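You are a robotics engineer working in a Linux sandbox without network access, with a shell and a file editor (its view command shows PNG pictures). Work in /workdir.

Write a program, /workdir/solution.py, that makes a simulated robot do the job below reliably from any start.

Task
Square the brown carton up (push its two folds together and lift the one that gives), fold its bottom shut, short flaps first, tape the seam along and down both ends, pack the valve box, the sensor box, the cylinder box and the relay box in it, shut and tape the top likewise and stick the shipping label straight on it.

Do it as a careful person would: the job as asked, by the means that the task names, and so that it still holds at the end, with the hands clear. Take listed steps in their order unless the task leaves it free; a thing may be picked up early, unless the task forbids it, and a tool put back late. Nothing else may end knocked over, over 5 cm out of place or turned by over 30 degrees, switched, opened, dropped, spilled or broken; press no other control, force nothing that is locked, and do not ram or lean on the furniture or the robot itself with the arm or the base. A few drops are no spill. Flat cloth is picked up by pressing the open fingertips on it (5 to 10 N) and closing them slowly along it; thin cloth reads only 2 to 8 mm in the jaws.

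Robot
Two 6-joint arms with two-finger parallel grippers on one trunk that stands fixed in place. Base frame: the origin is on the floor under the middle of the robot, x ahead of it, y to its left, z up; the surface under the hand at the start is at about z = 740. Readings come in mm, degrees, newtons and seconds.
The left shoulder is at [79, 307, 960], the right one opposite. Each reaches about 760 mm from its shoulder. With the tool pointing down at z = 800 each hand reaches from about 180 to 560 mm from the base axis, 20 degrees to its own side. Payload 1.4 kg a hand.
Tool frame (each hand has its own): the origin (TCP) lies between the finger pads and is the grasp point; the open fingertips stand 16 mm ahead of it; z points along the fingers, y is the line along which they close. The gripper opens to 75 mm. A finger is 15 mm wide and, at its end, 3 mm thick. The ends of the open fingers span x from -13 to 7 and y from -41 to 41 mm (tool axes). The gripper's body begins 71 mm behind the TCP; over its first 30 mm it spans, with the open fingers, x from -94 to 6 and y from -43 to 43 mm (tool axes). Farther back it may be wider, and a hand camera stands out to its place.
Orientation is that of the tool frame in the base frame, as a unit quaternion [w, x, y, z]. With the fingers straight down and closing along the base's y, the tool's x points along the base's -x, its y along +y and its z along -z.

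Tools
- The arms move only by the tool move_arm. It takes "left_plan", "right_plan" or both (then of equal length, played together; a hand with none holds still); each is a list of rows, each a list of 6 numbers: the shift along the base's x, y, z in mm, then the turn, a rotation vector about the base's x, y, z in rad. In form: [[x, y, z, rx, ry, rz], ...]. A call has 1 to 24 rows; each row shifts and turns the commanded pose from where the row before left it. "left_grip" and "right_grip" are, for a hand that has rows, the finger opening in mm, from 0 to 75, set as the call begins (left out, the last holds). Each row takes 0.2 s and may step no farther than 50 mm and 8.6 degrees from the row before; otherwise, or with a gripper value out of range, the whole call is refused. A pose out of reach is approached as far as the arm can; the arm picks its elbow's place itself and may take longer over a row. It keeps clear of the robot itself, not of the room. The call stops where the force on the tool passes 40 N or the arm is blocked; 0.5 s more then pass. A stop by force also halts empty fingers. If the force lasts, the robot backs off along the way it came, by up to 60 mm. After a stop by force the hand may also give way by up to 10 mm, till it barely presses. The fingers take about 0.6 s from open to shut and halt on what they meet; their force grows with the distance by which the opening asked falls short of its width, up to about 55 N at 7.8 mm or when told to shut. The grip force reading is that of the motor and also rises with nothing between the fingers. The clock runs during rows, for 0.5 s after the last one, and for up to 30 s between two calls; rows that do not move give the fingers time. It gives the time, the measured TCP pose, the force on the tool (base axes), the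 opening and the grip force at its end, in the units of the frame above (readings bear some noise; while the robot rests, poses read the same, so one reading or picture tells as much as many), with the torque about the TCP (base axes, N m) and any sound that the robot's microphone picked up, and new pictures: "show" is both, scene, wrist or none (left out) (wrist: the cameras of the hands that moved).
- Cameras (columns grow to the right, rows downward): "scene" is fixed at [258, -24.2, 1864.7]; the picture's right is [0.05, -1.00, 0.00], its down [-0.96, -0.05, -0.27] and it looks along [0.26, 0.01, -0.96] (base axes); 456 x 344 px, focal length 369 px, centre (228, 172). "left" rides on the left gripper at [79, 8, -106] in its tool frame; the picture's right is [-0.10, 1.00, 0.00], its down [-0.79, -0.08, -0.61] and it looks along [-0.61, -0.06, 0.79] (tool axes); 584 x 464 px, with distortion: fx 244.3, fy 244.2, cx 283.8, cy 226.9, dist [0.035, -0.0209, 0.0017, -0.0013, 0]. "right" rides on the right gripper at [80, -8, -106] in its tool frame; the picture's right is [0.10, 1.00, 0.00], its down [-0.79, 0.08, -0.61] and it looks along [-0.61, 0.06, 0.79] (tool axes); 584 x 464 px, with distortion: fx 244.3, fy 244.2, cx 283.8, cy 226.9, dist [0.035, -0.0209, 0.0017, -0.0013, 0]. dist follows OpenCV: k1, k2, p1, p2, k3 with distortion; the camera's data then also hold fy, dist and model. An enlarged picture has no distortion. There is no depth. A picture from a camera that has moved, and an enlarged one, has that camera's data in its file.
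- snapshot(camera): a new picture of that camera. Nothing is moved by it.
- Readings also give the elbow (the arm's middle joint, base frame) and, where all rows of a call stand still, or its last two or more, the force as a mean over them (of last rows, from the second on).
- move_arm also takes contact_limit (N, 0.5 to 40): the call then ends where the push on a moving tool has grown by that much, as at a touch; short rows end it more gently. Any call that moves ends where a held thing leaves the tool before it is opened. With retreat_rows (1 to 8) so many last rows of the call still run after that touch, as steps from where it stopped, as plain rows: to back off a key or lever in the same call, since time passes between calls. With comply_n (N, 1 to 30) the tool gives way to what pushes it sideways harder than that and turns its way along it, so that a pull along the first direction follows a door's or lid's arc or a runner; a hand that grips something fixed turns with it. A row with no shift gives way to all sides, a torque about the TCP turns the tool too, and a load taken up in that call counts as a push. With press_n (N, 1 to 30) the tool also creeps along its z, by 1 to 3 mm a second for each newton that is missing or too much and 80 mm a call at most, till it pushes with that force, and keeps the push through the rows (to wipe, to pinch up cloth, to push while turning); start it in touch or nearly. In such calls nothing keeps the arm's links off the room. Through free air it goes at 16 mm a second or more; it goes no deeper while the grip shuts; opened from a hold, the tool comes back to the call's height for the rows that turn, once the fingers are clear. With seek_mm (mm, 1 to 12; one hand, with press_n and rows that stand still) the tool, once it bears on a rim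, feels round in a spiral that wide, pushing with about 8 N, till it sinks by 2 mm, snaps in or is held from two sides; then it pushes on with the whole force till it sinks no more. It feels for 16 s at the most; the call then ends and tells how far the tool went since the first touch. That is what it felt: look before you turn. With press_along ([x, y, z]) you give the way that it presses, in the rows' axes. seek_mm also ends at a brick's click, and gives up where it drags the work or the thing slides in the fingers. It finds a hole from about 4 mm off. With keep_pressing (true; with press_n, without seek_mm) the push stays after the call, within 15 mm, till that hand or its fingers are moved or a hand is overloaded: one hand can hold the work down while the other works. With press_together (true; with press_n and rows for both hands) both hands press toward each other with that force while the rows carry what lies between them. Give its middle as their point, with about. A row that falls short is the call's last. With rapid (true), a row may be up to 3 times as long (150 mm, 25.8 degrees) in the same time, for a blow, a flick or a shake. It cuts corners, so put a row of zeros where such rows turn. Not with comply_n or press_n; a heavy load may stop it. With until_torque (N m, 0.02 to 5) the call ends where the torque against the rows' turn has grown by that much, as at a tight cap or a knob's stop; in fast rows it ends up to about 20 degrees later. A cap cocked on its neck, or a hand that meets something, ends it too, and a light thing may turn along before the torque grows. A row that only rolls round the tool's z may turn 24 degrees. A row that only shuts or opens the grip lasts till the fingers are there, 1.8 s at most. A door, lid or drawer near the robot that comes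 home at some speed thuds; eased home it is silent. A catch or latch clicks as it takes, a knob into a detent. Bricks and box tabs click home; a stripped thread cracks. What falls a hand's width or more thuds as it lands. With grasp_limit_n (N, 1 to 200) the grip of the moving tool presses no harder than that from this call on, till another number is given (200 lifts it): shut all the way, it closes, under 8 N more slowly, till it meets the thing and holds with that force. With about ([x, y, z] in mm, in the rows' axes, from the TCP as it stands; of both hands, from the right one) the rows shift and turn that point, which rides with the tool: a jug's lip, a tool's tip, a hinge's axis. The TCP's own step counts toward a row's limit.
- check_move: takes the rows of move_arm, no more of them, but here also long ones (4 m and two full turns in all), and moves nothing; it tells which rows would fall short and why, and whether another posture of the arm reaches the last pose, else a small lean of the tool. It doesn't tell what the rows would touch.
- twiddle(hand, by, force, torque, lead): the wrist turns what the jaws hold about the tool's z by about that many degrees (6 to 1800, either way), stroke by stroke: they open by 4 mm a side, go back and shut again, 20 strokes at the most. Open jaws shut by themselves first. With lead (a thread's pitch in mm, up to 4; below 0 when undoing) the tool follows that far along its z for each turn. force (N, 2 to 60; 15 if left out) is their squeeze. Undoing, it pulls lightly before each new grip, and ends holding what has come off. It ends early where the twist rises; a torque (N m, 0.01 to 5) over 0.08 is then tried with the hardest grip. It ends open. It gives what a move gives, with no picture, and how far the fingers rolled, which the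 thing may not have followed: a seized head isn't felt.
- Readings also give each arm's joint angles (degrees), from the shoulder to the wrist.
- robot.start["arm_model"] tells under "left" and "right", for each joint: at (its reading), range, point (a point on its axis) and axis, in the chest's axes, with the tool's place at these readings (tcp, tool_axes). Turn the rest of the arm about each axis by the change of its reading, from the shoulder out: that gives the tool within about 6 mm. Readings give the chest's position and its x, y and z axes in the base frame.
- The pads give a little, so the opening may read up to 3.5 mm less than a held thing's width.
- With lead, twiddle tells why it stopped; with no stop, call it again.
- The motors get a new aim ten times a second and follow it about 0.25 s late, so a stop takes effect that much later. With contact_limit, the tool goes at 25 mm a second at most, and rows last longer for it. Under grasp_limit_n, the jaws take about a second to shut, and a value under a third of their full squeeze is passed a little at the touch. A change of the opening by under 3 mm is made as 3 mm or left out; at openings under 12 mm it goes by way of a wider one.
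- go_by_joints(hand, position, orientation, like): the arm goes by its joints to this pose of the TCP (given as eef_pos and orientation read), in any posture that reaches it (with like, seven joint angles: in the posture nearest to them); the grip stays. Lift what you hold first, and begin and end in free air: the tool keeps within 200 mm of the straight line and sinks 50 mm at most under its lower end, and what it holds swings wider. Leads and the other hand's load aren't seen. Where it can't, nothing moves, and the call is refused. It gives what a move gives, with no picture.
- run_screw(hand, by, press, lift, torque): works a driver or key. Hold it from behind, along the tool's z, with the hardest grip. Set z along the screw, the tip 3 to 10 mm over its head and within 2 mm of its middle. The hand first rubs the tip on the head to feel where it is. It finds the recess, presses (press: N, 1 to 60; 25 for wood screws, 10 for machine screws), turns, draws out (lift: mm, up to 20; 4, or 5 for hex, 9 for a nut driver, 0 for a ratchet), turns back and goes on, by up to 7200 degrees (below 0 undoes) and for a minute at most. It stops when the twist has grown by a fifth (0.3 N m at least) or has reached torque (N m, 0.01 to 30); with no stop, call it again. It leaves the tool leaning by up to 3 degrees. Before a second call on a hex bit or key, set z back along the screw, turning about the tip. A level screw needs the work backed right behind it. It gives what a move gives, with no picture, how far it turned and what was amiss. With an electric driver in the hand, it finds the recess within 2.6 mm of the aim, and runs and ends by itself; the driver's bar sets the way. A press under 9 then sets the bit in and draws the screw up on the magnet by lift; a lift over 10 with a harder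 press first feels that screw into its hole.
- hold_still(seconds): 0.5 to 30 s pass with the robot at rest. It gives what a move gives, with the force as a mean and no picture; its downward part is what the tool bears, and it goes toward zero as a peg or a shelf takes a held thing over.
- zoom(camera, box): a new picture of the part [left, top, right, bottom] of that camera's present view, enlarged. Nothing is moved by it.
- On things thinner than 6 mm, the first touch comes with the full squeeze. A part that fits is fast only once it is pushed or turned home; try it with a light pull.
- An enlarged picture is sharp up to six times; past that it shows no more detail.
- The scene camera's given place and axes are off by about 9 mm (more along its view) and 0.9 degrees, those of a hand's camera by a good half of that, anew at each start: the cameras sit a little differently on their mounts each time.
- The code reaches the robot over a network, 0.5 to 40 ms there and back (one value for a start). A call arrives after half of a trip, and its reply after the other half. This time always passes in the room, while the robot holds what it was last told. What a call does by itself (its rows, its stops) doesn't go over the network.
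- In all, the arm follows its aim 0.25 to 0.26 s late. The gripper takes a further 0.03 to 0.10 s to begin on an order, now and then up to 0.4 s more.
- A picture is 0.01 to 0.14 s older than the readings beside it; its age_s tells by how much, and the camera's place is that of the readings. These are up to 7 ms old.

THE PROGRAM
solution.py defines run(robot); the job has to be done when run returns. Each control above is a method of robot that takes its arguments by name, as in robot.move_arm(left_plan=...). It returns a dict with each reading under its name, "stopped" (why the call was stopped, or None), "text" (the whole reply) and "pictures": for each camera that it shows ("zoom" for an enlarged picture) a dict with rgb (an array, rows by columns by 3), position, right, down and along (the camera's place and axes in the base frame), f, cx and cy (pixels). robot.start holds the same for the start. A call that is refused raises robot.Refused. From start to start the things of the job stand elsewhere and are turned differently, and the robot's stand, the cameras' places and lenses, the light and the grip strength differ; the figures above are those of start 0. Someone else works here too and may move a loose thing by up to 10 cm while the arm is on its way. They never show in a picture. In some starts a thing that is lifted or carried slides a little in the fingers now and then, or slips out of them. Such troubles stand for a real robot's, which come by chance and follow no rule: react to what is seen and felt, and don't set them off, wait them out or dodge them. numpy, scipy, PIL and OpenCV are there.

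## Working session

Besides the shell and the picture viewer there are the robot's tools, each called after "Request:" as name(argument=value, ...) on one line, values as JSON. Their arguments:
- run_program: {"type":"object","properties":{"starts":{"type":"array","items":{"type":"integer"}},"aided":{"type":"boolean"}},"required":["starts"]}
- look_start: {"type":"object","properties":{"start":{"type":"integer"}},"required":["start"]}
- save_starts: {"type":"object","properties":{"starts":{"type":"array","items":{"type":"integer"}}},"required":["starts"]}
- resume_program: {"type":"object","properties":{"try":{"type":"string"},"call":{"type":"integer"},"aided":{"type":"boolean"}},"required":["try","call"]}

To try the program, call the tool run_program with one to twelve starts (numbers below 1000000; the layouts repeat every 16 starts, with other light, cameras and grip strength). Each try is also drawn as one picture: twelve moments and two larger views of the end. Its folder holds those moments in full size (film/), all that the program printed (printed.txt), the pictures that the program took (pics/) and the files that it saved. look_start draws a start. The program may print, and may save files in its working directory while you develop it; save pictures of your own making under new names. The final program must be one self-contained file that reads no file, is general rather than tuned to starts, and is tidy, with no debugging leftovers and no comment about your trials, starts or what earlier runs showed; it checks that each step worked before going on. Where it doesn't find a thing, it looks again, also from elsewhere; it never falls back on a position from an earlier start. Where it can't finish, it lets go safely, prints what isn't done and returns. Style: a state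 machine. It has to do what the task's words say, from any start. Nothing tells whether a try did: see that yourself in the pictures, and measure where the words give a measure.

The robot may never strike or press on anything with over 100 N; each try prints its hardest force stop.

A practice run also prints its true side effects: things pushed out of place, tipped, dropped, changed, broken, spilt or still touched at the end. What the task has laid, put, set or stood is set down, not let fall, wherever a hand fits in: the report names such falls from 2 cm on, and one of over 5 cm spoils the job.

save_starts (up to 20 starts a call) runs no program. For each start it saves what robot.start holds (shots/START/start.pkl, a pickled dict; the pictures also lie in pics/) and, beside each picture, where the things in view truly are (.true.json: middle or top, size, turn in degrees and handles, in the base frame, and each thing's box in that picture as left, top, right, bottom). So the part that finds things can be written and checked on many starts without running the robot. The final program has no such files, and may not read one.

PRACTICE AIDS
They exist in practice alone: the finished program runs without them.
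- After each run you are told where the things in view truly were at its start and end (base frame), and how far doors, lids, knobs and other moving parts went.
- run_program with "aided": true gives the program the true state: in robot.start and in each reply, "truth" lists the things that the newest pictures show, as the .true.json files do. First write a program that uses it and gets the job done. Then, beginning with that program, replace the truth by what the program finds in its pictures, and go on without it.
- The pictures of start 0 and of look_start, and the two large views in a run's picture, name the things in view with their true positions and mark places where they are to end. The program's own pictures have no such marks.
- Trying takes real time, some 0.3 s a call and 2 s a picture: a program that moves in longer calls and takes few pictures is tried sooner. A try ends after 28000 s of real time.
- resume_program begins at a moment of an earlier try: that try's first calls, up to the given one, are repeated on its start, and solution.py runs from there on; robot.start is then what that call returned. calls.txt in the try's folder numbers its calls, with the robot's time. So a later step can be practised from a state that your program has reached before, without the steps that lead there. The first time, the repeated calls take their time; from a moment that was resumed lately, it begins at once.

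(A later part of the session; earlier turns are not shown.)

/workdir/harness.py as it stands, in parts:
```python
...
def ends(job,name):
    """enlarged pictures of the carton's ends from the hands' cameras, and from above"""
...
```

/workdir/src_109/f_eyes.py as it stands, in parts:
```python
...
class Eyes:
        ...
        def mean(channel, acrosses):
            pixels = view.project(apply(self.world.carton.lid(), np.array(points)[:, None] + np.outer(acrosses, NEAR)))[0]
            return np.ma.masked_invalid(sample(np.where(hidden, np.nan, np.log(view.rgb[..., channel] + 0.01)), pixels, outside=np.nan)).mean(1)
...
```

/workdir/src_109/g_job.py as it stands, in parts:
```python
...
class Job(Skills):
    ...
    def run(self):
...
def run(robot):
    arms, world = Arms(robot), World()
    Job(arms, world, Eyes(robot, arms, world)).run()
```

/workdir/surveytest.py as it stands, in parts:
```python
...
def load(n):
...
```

View /workdir/v/a.png

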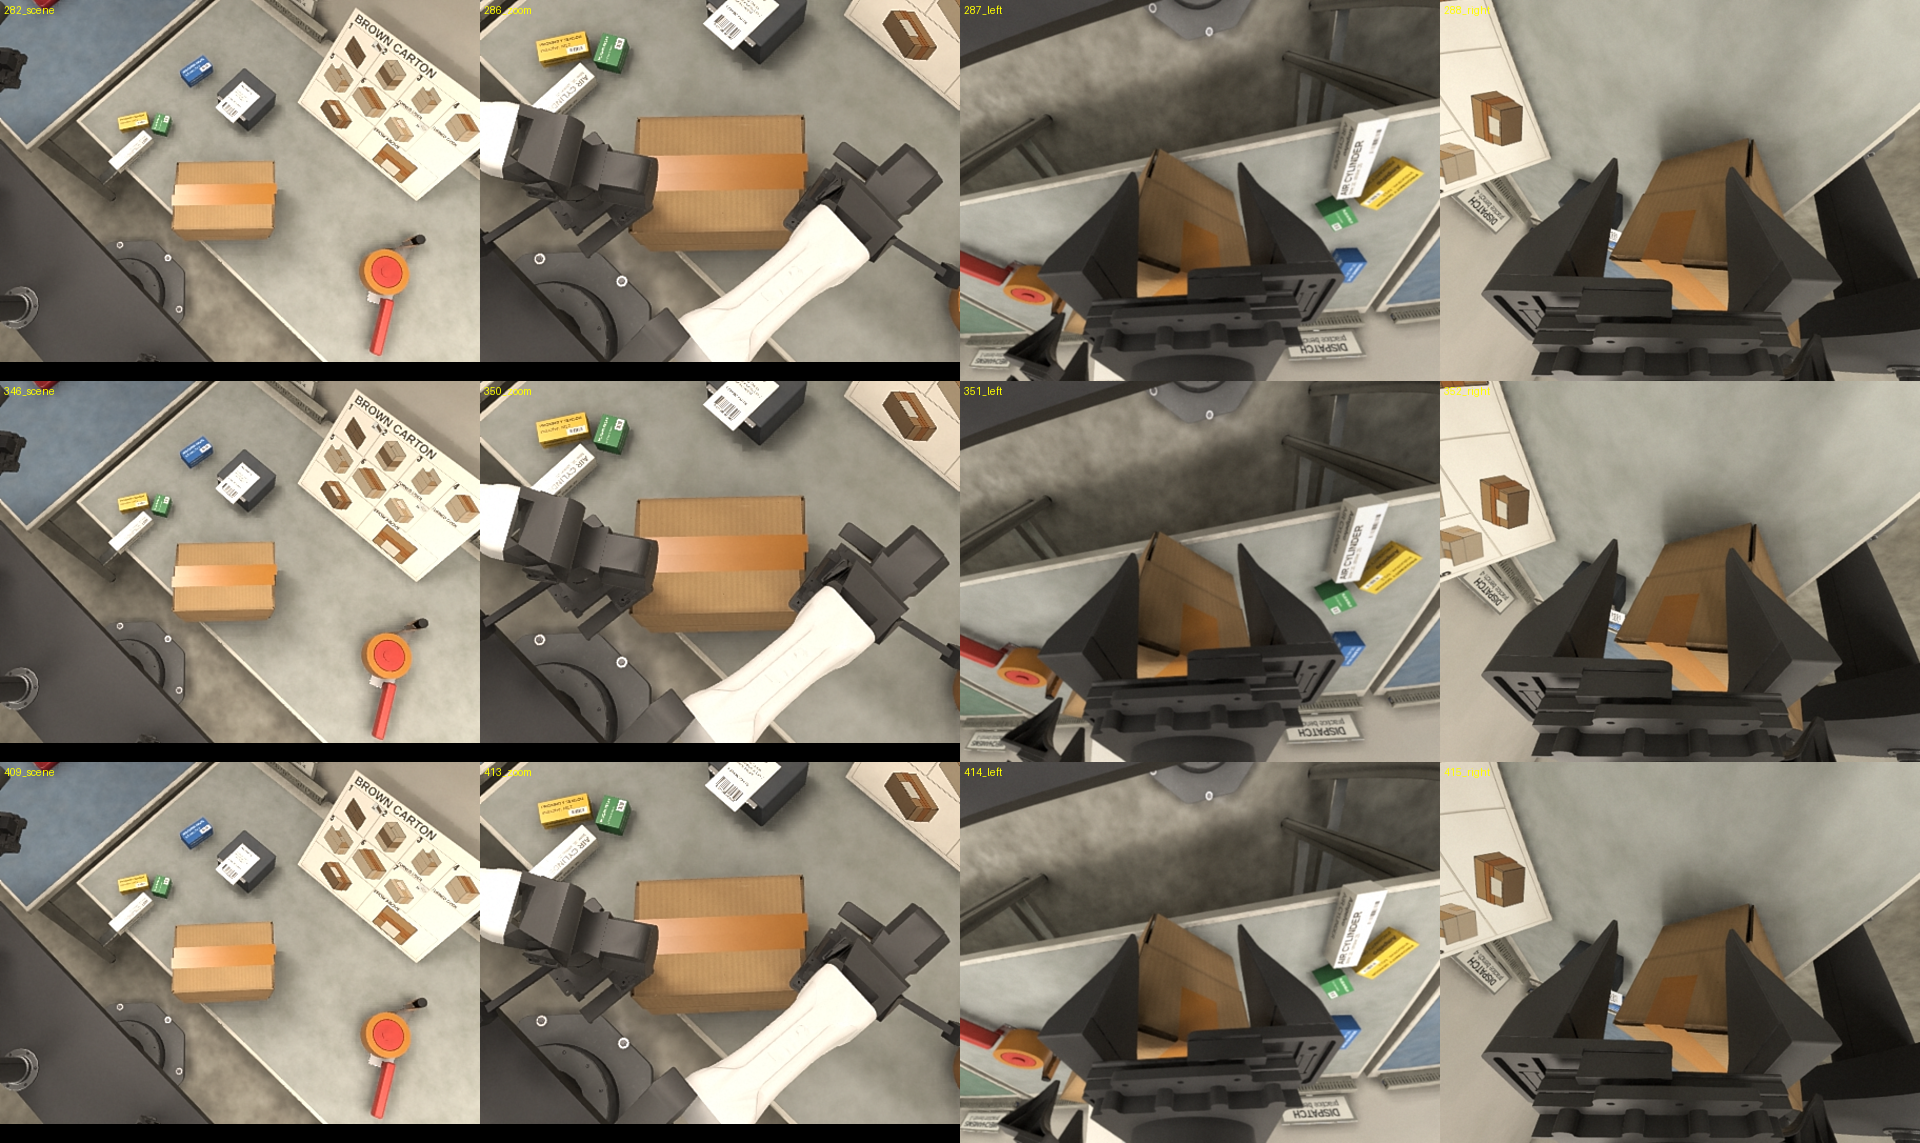

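```bash
cd /workdir && cat > t88.py <<'E'
import numpy as np
from PIL import Image
for n in ('282_scene','346_scene','409_scene','721_scene'):
    im=np.array(Image.open(f'runs/109_start88/pics/{n}.png').convert('RGB')).astype(float)
    print(n)
    for x in range(168,262,8):
        t=im[178:192,x].mean(0); c=np.concatenate([im[165:170,x],im[199:204,x]]).mean(0)
        r=np.log(t[0]/c[0]); g=np.log(t[1]/c[1]); b=np.log(t[2]/c[2])
        print(x,t.round(),c.round(),'r %.3f r-g %.3f b %.3f'%(r,r-g,b), 'BARE' if r-g<0.04 and r<0.15 else '')
Image.open('runs/109_start88/pics/282_scene.png').crop((150,140,280,240)).resize((1040,800),Image.NEAREST).save('v/b.png')
E
./py t88.py; cat tapes.py; grep -n "self.score" src/*.py
```

```text
282_scene
168 [255. 228. 185.] [192. 149. 101.] r 0.286 r-g -0.137 b 0.599 
176 [255. 218. 172.] [217. 169. 114.] r 0.161 r-g -0.091 b 0.412 
184 [255. 206. 158.] [219. 170. 114.] r 0.153 r-g -0.042 b 0.325 
192 [255. 195. 143.] [221. 173. 116.] r 0.140 r-g 0.016 b 0.204 BARE
200 [254. 185. 127.] [217. 168. 112.] r 0.156 r-g 0.058 b 0.127 
208 [248. 176. 112.] [221. 173. 116.] r 0.114 r-g 0.097 b -0.034 
216 [241. 166.  98.] [219. 170. 113.] r 0.098 r-g 0.121 b -0.143 
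224 [238. 160.  88.] [220. 171. 115.] r 0.078 r-g 0.145 b -0.263 
232 [234. 156.  80.] [218. 169. 113.] r 0.072 r-g 0.155 b -0.336 
240 [233. 153.  74.] [221. 172. 115.] r 0.052 r-g 0.171 b -0.443 
248 [232. 151.  69.] [221. 172. 115.] r 0.048 r-g 0.180 b -0.509 
256 [231. 148.  65.] [221. 173. 118.] r 0.043 r-g 0.199 b -0.593 
346_scene
168 [255. 228. 185.] [182. 141.  95.] r 0.337 r-g -0.146 b 0.667 
176 [255. 218. 172.] [218. 170. 115.] r 0.155 r-g -0.093 b 0.406 
184 [255. 206. 158.] [217. 169. 113.] r 0.159 r-g -0.041 b 0.334 
192 [255. 195. 142.] [222. 174. 118.] r 0.135 r-g 0.021 b 0.193 BARE
200 [254. 185. 127.] [217. 167. 112.] r 0.157 r-g 0.059 b 0.129 
208 [247. 174. 112.] [221. 172. 116.] r 0.111 r-g 0.100 b -0.038 
216 [242. 166.  99.] [219. 170. 114.] r 0.098 r-g 0.121 b -0.142 
224 [237. 160.  88.] [219. 170. 113.] r 0.080 r-g 0.140 b -0.254 
232 [234. 156.  80.] [220. 172. 114.] r 0.061 r-g 0.156 b -0.352 
240 [233. 153.  74.] [220. 172. 115.] r 0.054 r-g 0.170 b -0.438 
248 [233. 152.  70.] [222. 173. 116.] r 0.048 r-g 0.184 b -0.504 
256 [231. 149.  65.] [221. 173. 118.] r 0.044 r-g 0.196 b -0.590 
409_scene
168 [255. 228. 184.] [214. 168. 116.] r 0.176 r-g -0.126 b 0.458 
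176 [254. 218. 172.] [214. 166. 110.] r 0.173 r-g -0.100 b 0.449 
184 [254. 206. 158.] [221. 172. 116.] r 0.142 r-g -0.041 b 0.309 BARE
192 [254. 195. 142.] [220. 171. 115.] r 0.146 r-g 0.016 b 0.215 BARE
200 [253. 184. 127.] [218. 170. 113.] r 0.152 r-g 0.067 b 0.114 
208 [247. 174. 111.] [220. 171. 114.] r 0.117 r-g 0.100 b -0.028 
216 [242. 166.  99.] [220. 171. 114.] r 0.096 r-g 0.124 b -0.143 
224 [237. 160.  88.] [220. 171. 114.] r 0.077 r-g 0.143 b -0.260 
232 [234. 156.  80.] [220. 171. 114.] r 0.063 r-g 0.158 b -0.351 
240 [233. 153.  74.] [222. 173. 116.] r 0.051 r-g 0.172 b -0.446 
248 [232. 150.  69.] [221. 172. 115.] r 0.048 r-g 0.184 b -0.510 
256 [231. 149.  66.] [221. 174. 120.] r 0.044 r-g 0.196 b -0.590 
721_scene
168 [167. 154. 135.] [167. 160. 144.] r 0.001 r-g 0.038 b -0.066 BARE
176 [252. 213. 168.] [217. 170. 116.] r 0.151 r-g -0.074 b 0.373 
184 [253. 204. 156.] [218. 170. 114.] r 0.148 r-g -0.032 b 0.307 BARE
192 [252. 193. 142.] [217. 168. 112.] r 0.153 r-g 0.013 b 0.234 
200 [251. 184. 127.] [222. 173. 117.] r 0.122 r-g 0.063 b 0.083 
208 [246. 176. 113.] [222. 172. 116.] r 0.104 r-g 0.086 b -0.023 
216 [243. 169. 101.] [220. 171. 114.] r 0.098 r-g 0.112 b -0.121 
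224 [240. 164.  93.] [222. 174. 117.] r 0.077 r-g 0.134 b -0.230 
232 [236. 159.  84.] [222. 173. 116.] r 0.061 r-g 0.144 b -0.317 
240 [234. 156.  79.] [221. 172. 116.] r 0.057 r-g 0.152 b -0.379 
248 [231. 153.  74.] [219. 171. 114.] r 0.054 r-g 0.165 b -0.430 
256 [225. 148.  70.] [190. 146.  96.] r 0.171 r-g 0.158 b -0.316 
import re,glob,sys
for f in sorted(g for a in sys.argv[1:] for g in glob.glob(f'runs/{a}*/log.txt')):
    for sec in open(f).read().split('== ['):
        if '] tape ' in sec.split('\n')[0]:
            out=[]
            for l in sec.split('\n'):
                m=re.search(r'goal\[(.*?)\] true\[(.*?)\]',l)
                if m:
                    g,t=[[round(float(x)) for x in m[i].split()] for i in (1,2)]
                    if g[0]>75: out.append(f'{g[0]},{g[2]}>{t[0]},{t[1]},{t[2]}')
                if 'snap' in l: out.append('SNAP')
            if out: print(f[5:16],sec.split(']')[0],*out)
        if 'check_tape' in sec.split('\n')[0] and 'tape scene' in sec: print('      look',re.search(r'\[(\d+)\] look lr',sec)[1],*re.findall(r'  tape (\w+ [-,\d.]+)',sec))
src/f_eyes.py:360:        self.score = score
src/f_eyes.py:454:        self.score = inside[best]
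src/f_eyes.py:466:        self.score = np.ma.concatenate([red - green, red])
```

View /workdir/v/b.png

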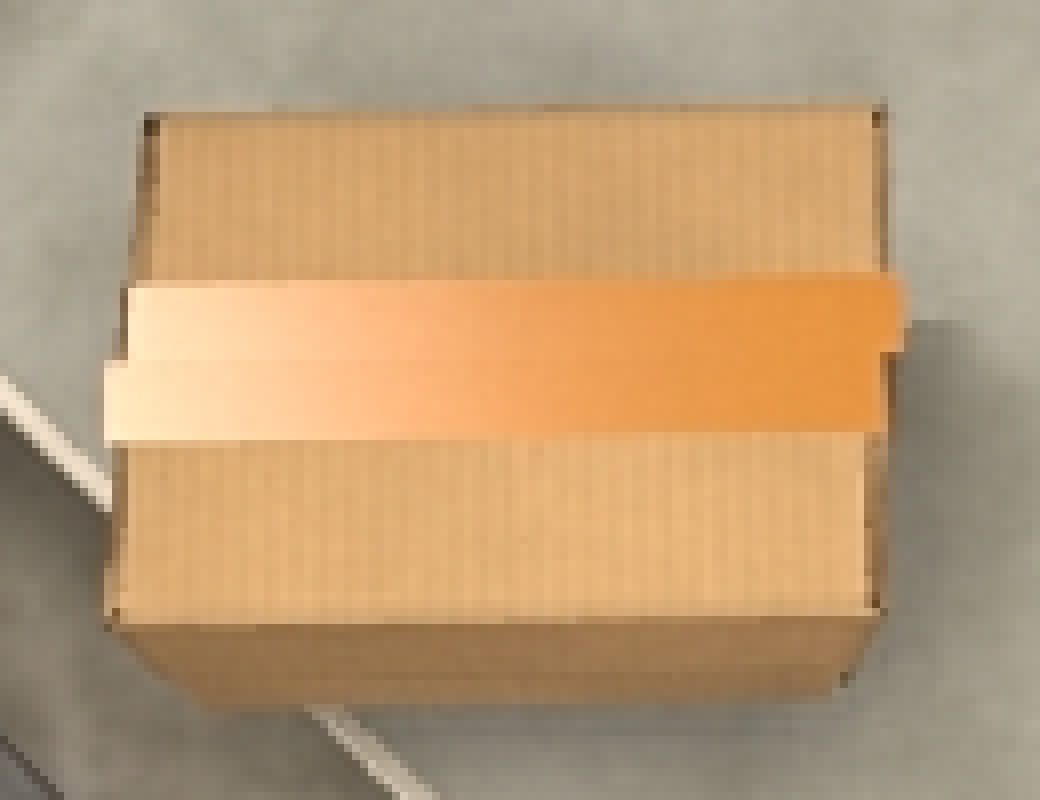

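```bash
cd /workdir && grep -n "self.score" solution.py; cat build.py; grep -n "def peel_label" -A135 src/g_job.py; ls runs/109_start92/pics/*.png | sed 's/.*\///' | tail -14 | tr '\n' ' '; cat runs/109_start92/printed.txt
```

```text
"""joins the sources into one file: build.py [name]"""
import glob,re,sys
parts=[re.sub(r'^from [a-z]_\w+ import \*\n','',open(f).read()).strip('\n') for f in sorted(glob.glob('/workdir/src/?_*.py'))]
s='\n\n\n'.join(parts)+'\n'
s=re.sub(r'^ +self\.(tally|score) = .*\n','',s,flags=re.M)
s,n=re.subn(r'    def exerted\(.*\n(?:        .*\n)+\n','',s); assert n==1
open('/workdir/'+(sys.argv[1] if len(sys.argv)>1 else 'solution.py'),'w').write(s); compile(s,'s','exec'); print(s.count('\n'),'lines')
730:    def peel_label(self):
731-        label, feeder = self.label, self.world.feeder
732-        if label.hand:
733-            return self.stick_label
734-        ways = self.approach(peeling, feeder, self.carton)
735-        self.arms.move(piece(ways, 1, 2), mm=10)
736-        self.arms.grip("left", 0)
737-        tool = self.arms.now("left")
738-        droop = rad(self.chosen[0] + 8) * cross(UP, level(tool[:3, 2]))
739-        label.T, feeder.loaded = turned(feeder.T @ feeder.offered(), droop, self.arms.tip("left")), False
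740-        self.hold("left", label, inv(tool) @ label.T)
741-        self.arms.move(piece(ways, 2, 4), mm=8)
742-        return self.stick_label
743-
744-    def stick_label(self):
745-        label, arms = self.label, self.arms
746-        if self.eyes.look([label]):
747-            self.let_go(label, 30)
748-            label.T, self.world.feeder.loaded, self.state = None, True, self.peel_label
749-            raise Trouble("the label did not come along")
750-        ways = self.approach(labelling, self.carton, label, also=[label])
751-        arms.move(piece(ways, 1, 5), mm=10)
752-        self.let_go(label, 12)
753-        label.T, self.state = self.carton.lid() @ LABEL_PLACE, self.press_label
754-        arms.move(piece(ways, 5), mm=10)
755-        self.park()
756-        arms.move({"right": shifted(arms.aim("right"), 40 * UP)}, mm=14)
757-        return self.press_label
758-
759-    def press_label(self):
760-        self.arms.move(piece(self.approach(dabbing, self.carton, also=[self.label]), 1), mm=16)
761-        return self.check_label
762-
763-    def check_label(self):
764-        self.find(self.carton)
765-        require(not self.eyes.look([self.label]), "the label is not on the carton")
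766-        require(abs(wrap(self.label.yaw - self.carton.yaw, np.pi)) < rad(8), "the label is askew")
767-        self.done.add("label stuck on")
768-        return self.return_gun
769-
770-
771-def run(robot):
772-    arms, world = Arms(robot), World()
773-    Job(arms, world, Eyes(robot, arms, world)).run()
561_zoom.png 562_left.png 563_right.png 567_zoom.png 568_left.png 572_zoom.png 575_zoom.png 576_left.png 577_right.png 586_zoom.png 587_right.png 592_scene.png 593_zoom.png 594_scene.png all done
```

View /workdir/runs/109_start92/film.png

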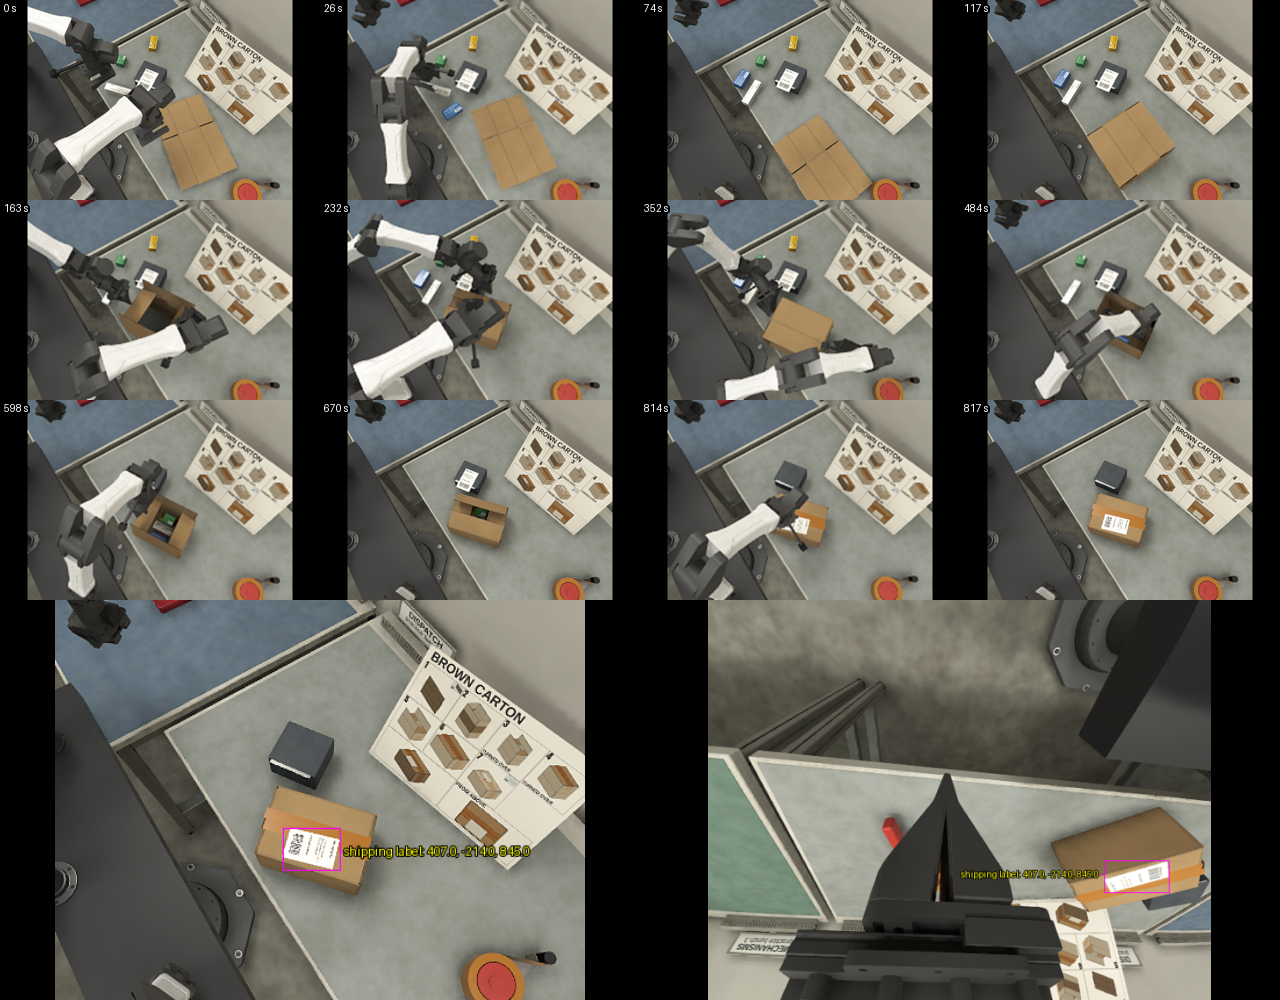

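```bash
cd /workdir && ./py pm.py 109_start92 3 572_zoom 575_zoom 576_left 577_right 586_zoom 593_zoom; cp v/a.png v/c.png; ./py pm.py 109_start88 3 736_zoom 739_zoom 740_left 741_right 749_zoom 755_zoom; grep -n "def approach" -A45 src/g_job.py; grep -n "def labelling" -A32 src/e_strokes.py; sed -n 565,595p runs/109_start92/calls.txt | cut -c1-150
```

```text
69:    def approach(self, build, thing, *more, also=()):
70-        """Brings the hands to the start of a stroke on a thing, looks at it from there and gives the stroke's ways."""
71-        for _ in range(3):
72-            stroke = build(thing, *more)
73-            self.chosen = self.mover.choose(stroke)
74-            starts = {h: way[0].pose for h, way in stroke.ways(self.chosen).items()}
75-            self.go(starts, {h: stroke.grip[h] for h in starts if h in stroke.grip})
76-            require(thing not in self.eyes.look([thing, *also], starts), f"the {thing.name} is not where it was")
77-            stroke = build(thing, *more)
78-            ways = stroke.ways(self.chosen)
79-            moved = max(span(starts[h], ways[h][0].pose, 25, 12) for h in ways)
80-            if moved < 1 and self.mover.slack(stroke, self.chosen, self.mover.room(stroke)) > -6:
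81-                if moved > 0.25:
82-                    self.arms.move(piece(ways, 0, 1))
83-                return ways
84-        raise Trouble(f"cannot get ready to {stroke.what}")
85-
86-    def best_taking(self, thing, offers, need=5.0):
87-        """The widest spare opening with which the thing can be taken; None if it cannot."""
88-        return next((spare for spare in (32, 22, 14) if self.mover.can(taking(thing, offers, spare), need)), None)
89-
90-    def handy(self, thing, offers):
91-        """Whether the thing can be taken there easily, with the jaws square to it."""
92-        return self.mover.can(taking(thing, offers)._replace(options=[(*offer, 0, 0) for offer in offers]), 16)
93-
94-    def take(self, thing, offers):
95-        ways = self.approach(taking, thing, offers, self.best_taking(thing, offers) or 14)
96-        hand, grip = self.chosen[:2]
97-        self.arms.move(piece(ways, 1, 3), mm=18)
98-        require(-11 < self.arms.grip(hand, 0, thing.squeeze) - thing.width < 13, f"the grip missed the {thing.name}")
99-        self.taken_from[thing], self.taken_with[thing] = thing.place, inv(grip)
100-        thing.borrow()
101-        self.hold(hand, thing, inv(grip))
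102-        self.arms.move(piece(ways, 3), mm=18)
103-        require(-11 < self.arms.opening(hand) - thing.width < 6, f"the {thing.name} does not sit in the jaws")
104-
105-    def hold(self, hand, thing, grasp):
106-        thing.hand, thing.grasp = hand, grasp
107-        self.arms.weight[hand] = (thing.weight, apply(grasp, thing.balance))
108-
109-    def check_hold(self, thing):
110-        require(span(thing.grasp, self.taken_with[thing], 16, thing.swivel + 3) < 1, f"the {thing.name} has slid in the fingers")
111-
112-    def let_go(self, thing, spare):
113-        hand, thing.hand = thing.hand, None
114-        thing.T, thing.perch = self.arms.now(hand) @ thing.grasp, 0.0
389:def labelling(carton, label):
390-    """The left hand lays the label, the right one presses its far end and the left slides out."""
391-    droop = Rotation.align_vectors([UP], [label.T[:3, 2]])[0].as_rotvec()
392-    laid = LABEL_PLACE @ inv(turned(label.T, droop, apply(label.T, LABEL_PINCH))) @ label.T @ inv(label.grasp)
393-
394-    def make(*aim):
395-        left = [shifted(laid, vec(s, 0, z)) for s, z in ((-3, 55), (-3, 30), (0, 7), (0, 7), (0, 7), (30, 9))]
396-        return {"left": left, "right": [dab(s, z, aim) for s, z in ((-115, 45), (-100, 40), (-32, 25), (-32, 0))] + [dab(-32, 0, aim, 7)] * 2}
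397-    return Stroke("lay the label", carton.lid(), DAB_AIMS, make, {"right": 0}, ignore=("carton",))
398-
399-
400-def dabbing(carton):
401-    """The right hand presses the rest of the label down."""
402-    def make(*aim):
403-        dabs = [dab(s, z, aim, newtons) for s in (-5, 20, 42) for z, newtons in ((15, 0), (0, 0), (0, 7), (15, 0))]
404-        return {"right": [dab(-32, 40, aim), *dabs, dab(30, 50, aim)]}
405-    return Stroke("press the label down", carton.lid(), DAB_AIMS, make, {"right": 0}, ignore=("carton",))
```

View /workdir/v/c.png

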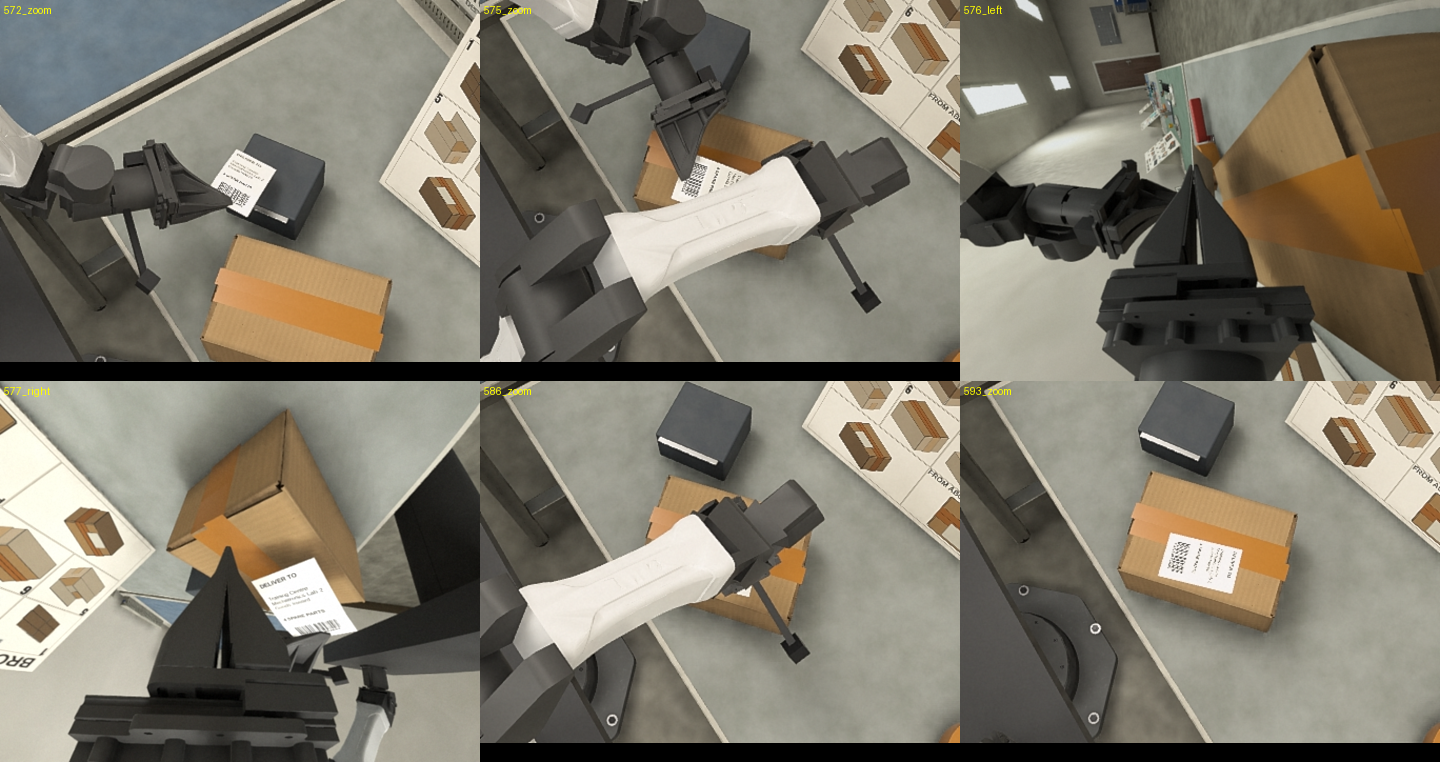

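View /workdir/v/a.png

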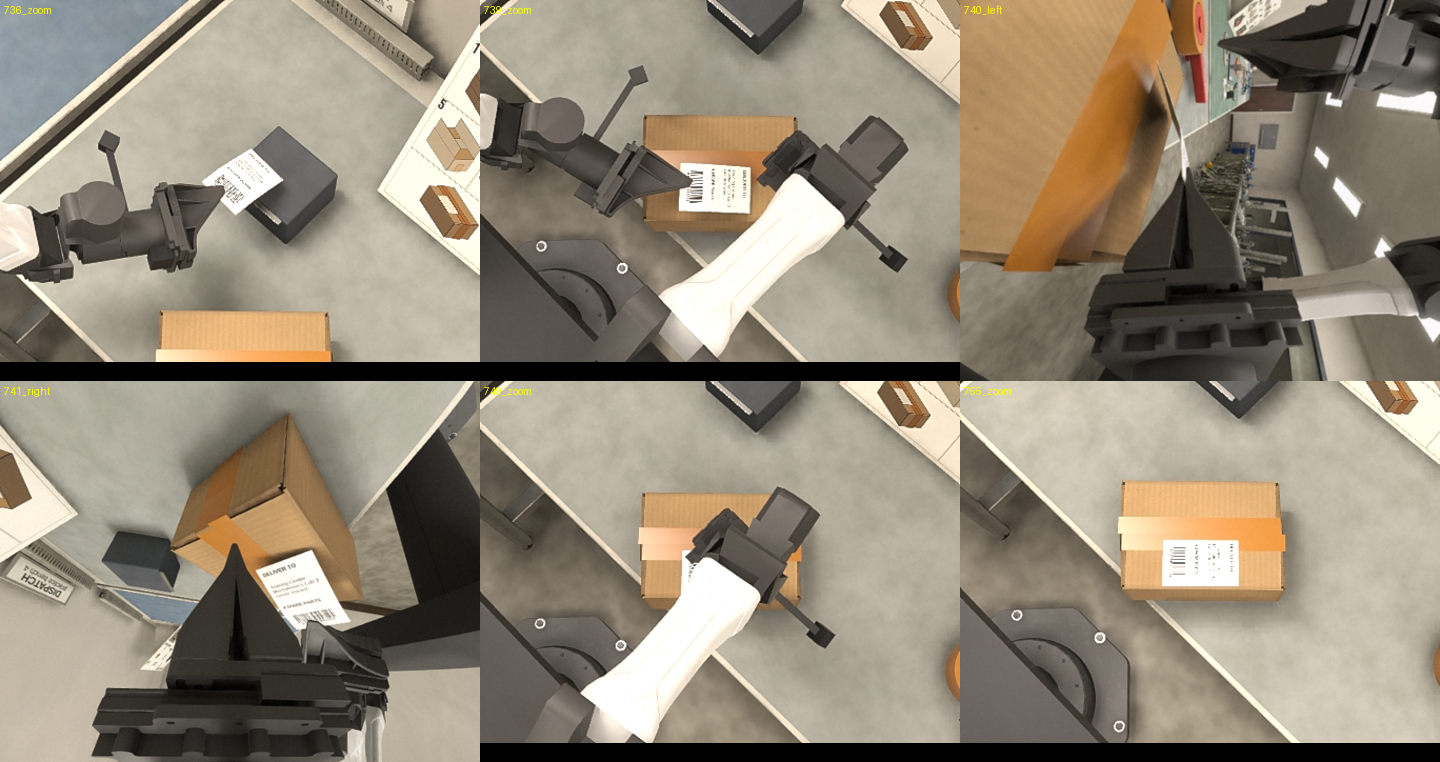

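```bash
cd /workdir && cat labels.py; ./py labels.py 098 103 106 2>&1 | cut -c1-200 | tail -45; grep -n "LABEL_PLACE =\|LABEL_PINCH =\|DAB_AIMS =" -B1 -A1 src/*.py; grep -n "def peeling" -A22 src/e_strokes.py
```

```text
"""predicted final skew of the label under variants of the last look"""
from replay import *
import re,multiprocessing as mp
def laid(j):
    return labelling(j.carton,j.label).ways((25,-60,135))['left'][3].pose
def f(run):
    t=open(f'runs/{run}/log.txt').read(); n=int(re.findall(r'\[(\d+)\] look lr.*label',t)[-1]); m=int(re.findall(r'\[(\d+)\] look .*label',t)[-1])
    j=relook(run,m); final=deg(wrap(j.label.yaw-j.carton.yaw,np.pi)); off=apply(inv(j.carton.lid()),j.label.p)
    was=[d for k,c,d in records(f'runs/{run}/rec.pkl') if k=='state' and d['state']=='check_label'][0]; w=thaw(was['job'],None)
    base=laid(relook(run,n)); out=[final]
    def delta(j): return final+deg(turn_between(base,laid(j))[2])
    ol=View.outlines
    def no_left(s,things,hidden): return ol(s,[t for t in things if not(t.name=='label' and s.camera=='left')],hidden)
    View.outlines=no_left
    j=relook(run,n); out.append(delta(j)); tl=j.eyes.tally['label']
    lo=Eyes.loosen; Eyes.loosen=lambda s,t: None if t.name=='label' else lo(s,t)
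    out.append(delta(relook(run,n))); Eyes.loosen=lo; View.outlines=ol
    j,things,d=setup(run,n); ch=at(run,'stick_label').chosen; g=j.label.grasp; j.eyes.look(things,d['hands']); j.label.grasp=g; j.eyes.place([]); out.append(delta(j))
    g=at(run,'stick_label').label.grasp; j.label.grasp=g; j.eyes.place([]); out.append(delta(j))
    return run,ch,off[:2].round(),tl,out
import io,contextlib
def q(r):
    with contextlib.redirect_stdout(io.StringIO()): return f(r)
if __name__=='__main__':
    runs=sorted(os.path.basename(d) for a in sys.argv[1:] for d in glob.glob(f'runs/{a}_*'))
    with mp.get_context('fork').Pool(2) as p: r=p.map(q,runs,1)
    for x in r: print(*x[:-1],np.round(x[-1],1))
    E=np.array([x[-1] for x in r]); print(E.mean(0).round(2),E.std(0).round(2),np.abs(E).max(0).round(1))
multiprocessing.pool.RemoteTraceback: 
"""
Traceback (most recent call last):
  File "/workdir/labels.py", line 23, in q
    with contextlib.redirect_stdout(io.StringIO()): return f(r)
                                                           ~^^^
  File "/workdir/labels.py", line 7, in f
    t=open(f'runs/{run}/log.txt').read(); n=int(re.findall(r'\[(\d+)\] look lr.*label',t)[-1]); m=int(re.findall(r'\[(\d+)\] look .*label',t)[-1])
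      ~~~~^^^^^^^^^^^^^^^^^^^^^^^
FileNotFoundError: [Errno 2] No such file or directory: 'runs/098_start59/log.txt'
"""

The above exception was the direct cause of the following exception:

Traceback (most recent call last):
  File "/workdir/labels.py", line 26, in <module>
    with mp.get_context('fork').Pool(2) as p: r=p.map(q,runs,1)
                                                ~~~~~^^^^^^^^^^
FileNotFoundError: [Errno 2] No such file or directory: 'runs/098_start59/log.txt'
src/e_strokes.py-361-
src/e_strokes.py:362:LABEL_PLACE = pose(vec(0, 41, 0), rz(np.pi))
src/e_strokes.py:363:LABEL_PINCH = vec(15 - LABEL[0], 0, 0)
src/e_strokes.py:364:DAB_AIMS = choices((25, 35, 15), (-60, -30, -90), (135, 90, 180))
src/e_strokes.py-365-
371:def peeling(feeder, carton):
372-    """Jaws over and under the label's free end, then up and away; the last pose only shows that it can be laid."""
373-    label = feeder.T @ feeder.offered()
374-
375-    def make(dip, skew, roll):
376-        T = label_grip(dip, skew, roll)
377-        back = -level(T[:3, 2])
378-        laid = inv(label) @ carton.lid() @ LABEL_PLACE @ shifted(T, 30 * UP)
379-        return {"left": [shifted(T, 42 * back), T, shifted(T, 5 * back + 15 * UP), shifted(T, 25 * back + 70 * UP), laid]}
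380-    options = choices((15, 20, 10, 25), (0, -15, -30, 15, -45, 30, -55), (1, -1))
381-    return Stroke("peel the label", label, options, make, {"left": 30}, touch=("feeder",))
382-
383-
384-def dab(along, height, aim, newtons=0):
385-    lean, azimuth, roll = aim
386-    return touching(vec(along, LABEL_PLACE[1, 3], height), -UP, pointing(lean, azimuth), toward(ALONG, NEAR, roll), newtons)
387-
388-
389-def labelling(carton, label):
390-    """The left hand lays the label, the right one presses its far end and the left slides out."""
391-    droop = Rotation.align_vectors([UP], [label.T[:3, 2]])[0].as_rotvec()
392-    laid = LABEL_PLACE @ inv(turned(label.T, droop, apply(label.T, LABEL_PINCH))) @ label.T @ inv(label.grasp)
393-
```

```bash
cd /workdir && grep -n "class Label" -A50 src/c_things.py; cat stub.py | head -30; cat ed.py
```

```text
310:class Label(Thing):
311-    """x runs away from its free end."""
312-    name, weight, width, height, flop, sheet = "label", 0.0, 0.0, 2 * HALF_HEIGHT, 6.0, True
313-
314-    def parts(self):
315-        return [Part("", "white", pose(), LABEL)]
316-
317-
318-class World:
319-    """The things and the table's near and left edges."""
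320-
321-    def __init__(self):
322-        self.carton, self.gun, self.feeder, self.label, self.board = Carton(), Gun(), Feeder(), Label(), Board()
323-        self.boxes = [Box(name) for name in BOXES]
324-        self.things = [self.carton, self.gun, self.feeder, self.label, *self.boxes]
325-        self.near, self.left = 0.0, 0.0
326-
327-    def known(self):
328-        return [thing for thing in self.things if thing.T is not None]
329-
330-    def held(self, hand):
331-        return next((thing for thing in self.things if thing.hand == hand), None)
332-
333-    def before_board(self, points):
334-        """Which of the points lie before the board or beside it."""
335-        if self.board.T is None:
336-            return True
337-        along, before, _ = apply(inv(self.board.T), points).T
338-        return before > np.where(abs(along) < 260, 10, -90)
339-
340-    def blocks(self):
341-        blocks = [("table", pose(vec(700, 0, TABLE - 100)), vec(520, 1500, 100)), CHEST, MAST]
342-        return blocks + [block for thing in [self.board, *self.things] if thing.T is not None and not thing.hand for block in thing.blocks()]
import sys; sys.path.insert(0,'/workdir')
from harness import play
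def run(robot): play(robot,mishaps=4)
"""helpers for editing the sources"""
import re,glob
def _f(n): return glob.glob(f'/workdir/src/{n}_*.py')[0] if len(n)==1 else n
def rep(n,a,b):
    f=_f(n); s=open(f).read(); assert s.count(a)==1,(s.count(a),a); open(f,'w').write(s.replace(a,b))
def fun(n,new,name=None,after=None):
    """replace (or add after another) a function / method / class"""
    f=_f(n); s=open(f).read(); new=new.strip('\n')
    name=name or re.search(r'(?:def|class) (\w+)',new).group(1); key=after or name
    ind=re.match(' *',new).group(0) if new else ' *'
    ms=list(re.finditer(rf'^({ind})(?:def|class) {key}\b.*\n',s,re.M)); assert len(ms)==1,(key,len(ms)); m=ms[0]; ind=m.group(1)
    e=m.end()+re.match(rf'(?:\n*{ind} +\S.*\n)*',s[m.end():]).end(); gap='\n' if ind else '\n\n'
    s=s[:e]+gap+new+'\n'+s[e:] if after else (s[:m.start()]+new+'\n'+s[e:] if new else s[:m.start()-len(gap)]+s[e:])
    open(f,'w').write(s)
```

```bash
cd /workdir && cat > ends.py <<'E'
"""top-down rectified views of the finished lids: ends.py run..."""
import sys,glob,json,os,numpy as np,cv2
from PIL import Image,ImageDraw
tiles=[]
for d in sorted(g for a in sys.argv[1:] for g in glob.glob(f'runs/{a}_*')):
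    z=sorted(glob.glob(d+'/pics/*_zoom.png'),key=lambda f:int(os.path.basename(f).split('_')[0]))
    if not z: continue
    im=np.array(Image.open(z[-1]).convert('RGB')); c=json.load(open(z[-1][:-4]+'.json'))
    c=c.get('camera',c)
    P,r,dn,al=[np.array(c[k]) for k in('position','right','down','along')]
    def warp(o,u,v,w,h,s):
        X,Y=np.meshgrid((np.arange(w)-w/2)/s,(np.arange(h)-h/2)/s)
        W=o+X[...,None]*u+Y[...,None]*v-P
        return cv2.remap(im,(c['cx']+c['f']*(W@r)/(W@al)).astype('f4'),(c['cy']+c['f']*(W@dn)/(W@al)).astype('f4'),cv2.INTER_CUBIC)
    o=np.array([440,-200,845.]); u=np.array([0,-1,0.]); v=np.array([-1,0,0.])
    t=warp(o,u,v,1000,1000,2); f=t.astype(float)
    brown=((f[...,0]>1.35*f[...,2])&(f[...,0]>110)).astype('u1'); white=(f.min(2)>205).astype('u1')
    n,lab,st,ce=cv2.connectedComponentsWithStats(cv2.morphologyEx(white,cv2.MORPH_CLOSE,np.ones((9,9))))
    best=None
    for k in range(1,n):
        R=cv2.minAreaRect(np.argwhere(lab==k)[:,::-1].astype('f4')); a,b=sorted(R[1])
        e=abs(a-128)+abs(b-205)
        if best is None or e<best[0]: best=(e,R)
    (x,y),(a,b),ang=best[1]; ang=np.radians(ang if a>b else ang-90); ang=(ang+np.pi/2)%np.pi-np.pi/2
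    o2=o+(x-500)/2*u+(y-500)/2*v; u2=np.cos(ang)*u+np.sin(ang)*v; v2=-np.sin(ang)*u+np.cos(ang)*v
    T=Image.fromarray(warp(o2-38*v2,u2,v2,360,280,1.3)); D=ImageDraw.Draw(T); D.text((3,3),os.path.basename(d),fill=(0,0,255))
    tiles.append(T)
cols=4 if len(tiles)<=16 else 6
o=Image.new('RGB',(360*cols,280*((len(tiles)+cols-1)//cols)))
for k,T in enumerate(tiles): o.paste(T,(360*(k%cols),280*(k//cols)))
o.save('v/a.png')
E
cat runs/109_start92/pics/593_zoom.json | head -30; ./py ends.py 109; grep -n "^LABEL\b\|^LABEL =\|^END\|HALF_" src/c_things.py | head
```

```text
{"position": [280.2, -442.2, 1731.6], "right": [0.8305, -0.5569, 0.0], "down": [-0.5117, -0.763, -0.395], "along": [0.22, 0.3281, -0.9187], "f": 633.2, "cx": 241.0, "cy": 105.5, "age_s": 0.069}4:HALF_LENGTH, HALF_WIDTH, HALF_HEIGHT, BOARD, FLAP = 110.0, 75.0, 52.4, 3.4, 76.2
13:LABEL = vec(52, 32, 0.2)
147:        walls = {"left": (HALF_LENGTH * AHEAD, vec(s, c, 0), HALF_WIDTH), "right": (-HALF_LENGTH * AHEAD, vec(-s, -c, 0), HALF_WIDTH),
148:                 "front": (HALF_WIDTH * vec(c, -s, 0), -LEFTWARD, HALF_LENGTH), "back": (HALF_WIDTH * vec(-c, s, 0), LEFTWARD, HALF_LENGTH)}
186:        depth = max(HALF_HEIGHT * np.cos(roll), -(HINGE["front"] + FLAP) * np.cos(roll))
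187:        depth += (HALF_WIDTH * np.sin(self.angles[0]) + BOARD) * abs(np.sin(roll))
199:            return HALF_WIDTH * vec(np.cos(angle), -np.sin(angle), 0)
206:        return pose(self.p + HALF_HEIGHT * UP, rz(self.yaw))
210:        p = self.p + (HALF_LENGTH + HALF_WIDTH * np.cos(self.angles[0])) * self.T[:3, 0]
312:    name, weight, width, height, flop, sheet = "label", 0.0, 0.0, 2 * HALF_HEIGHT, 6.0, True
```

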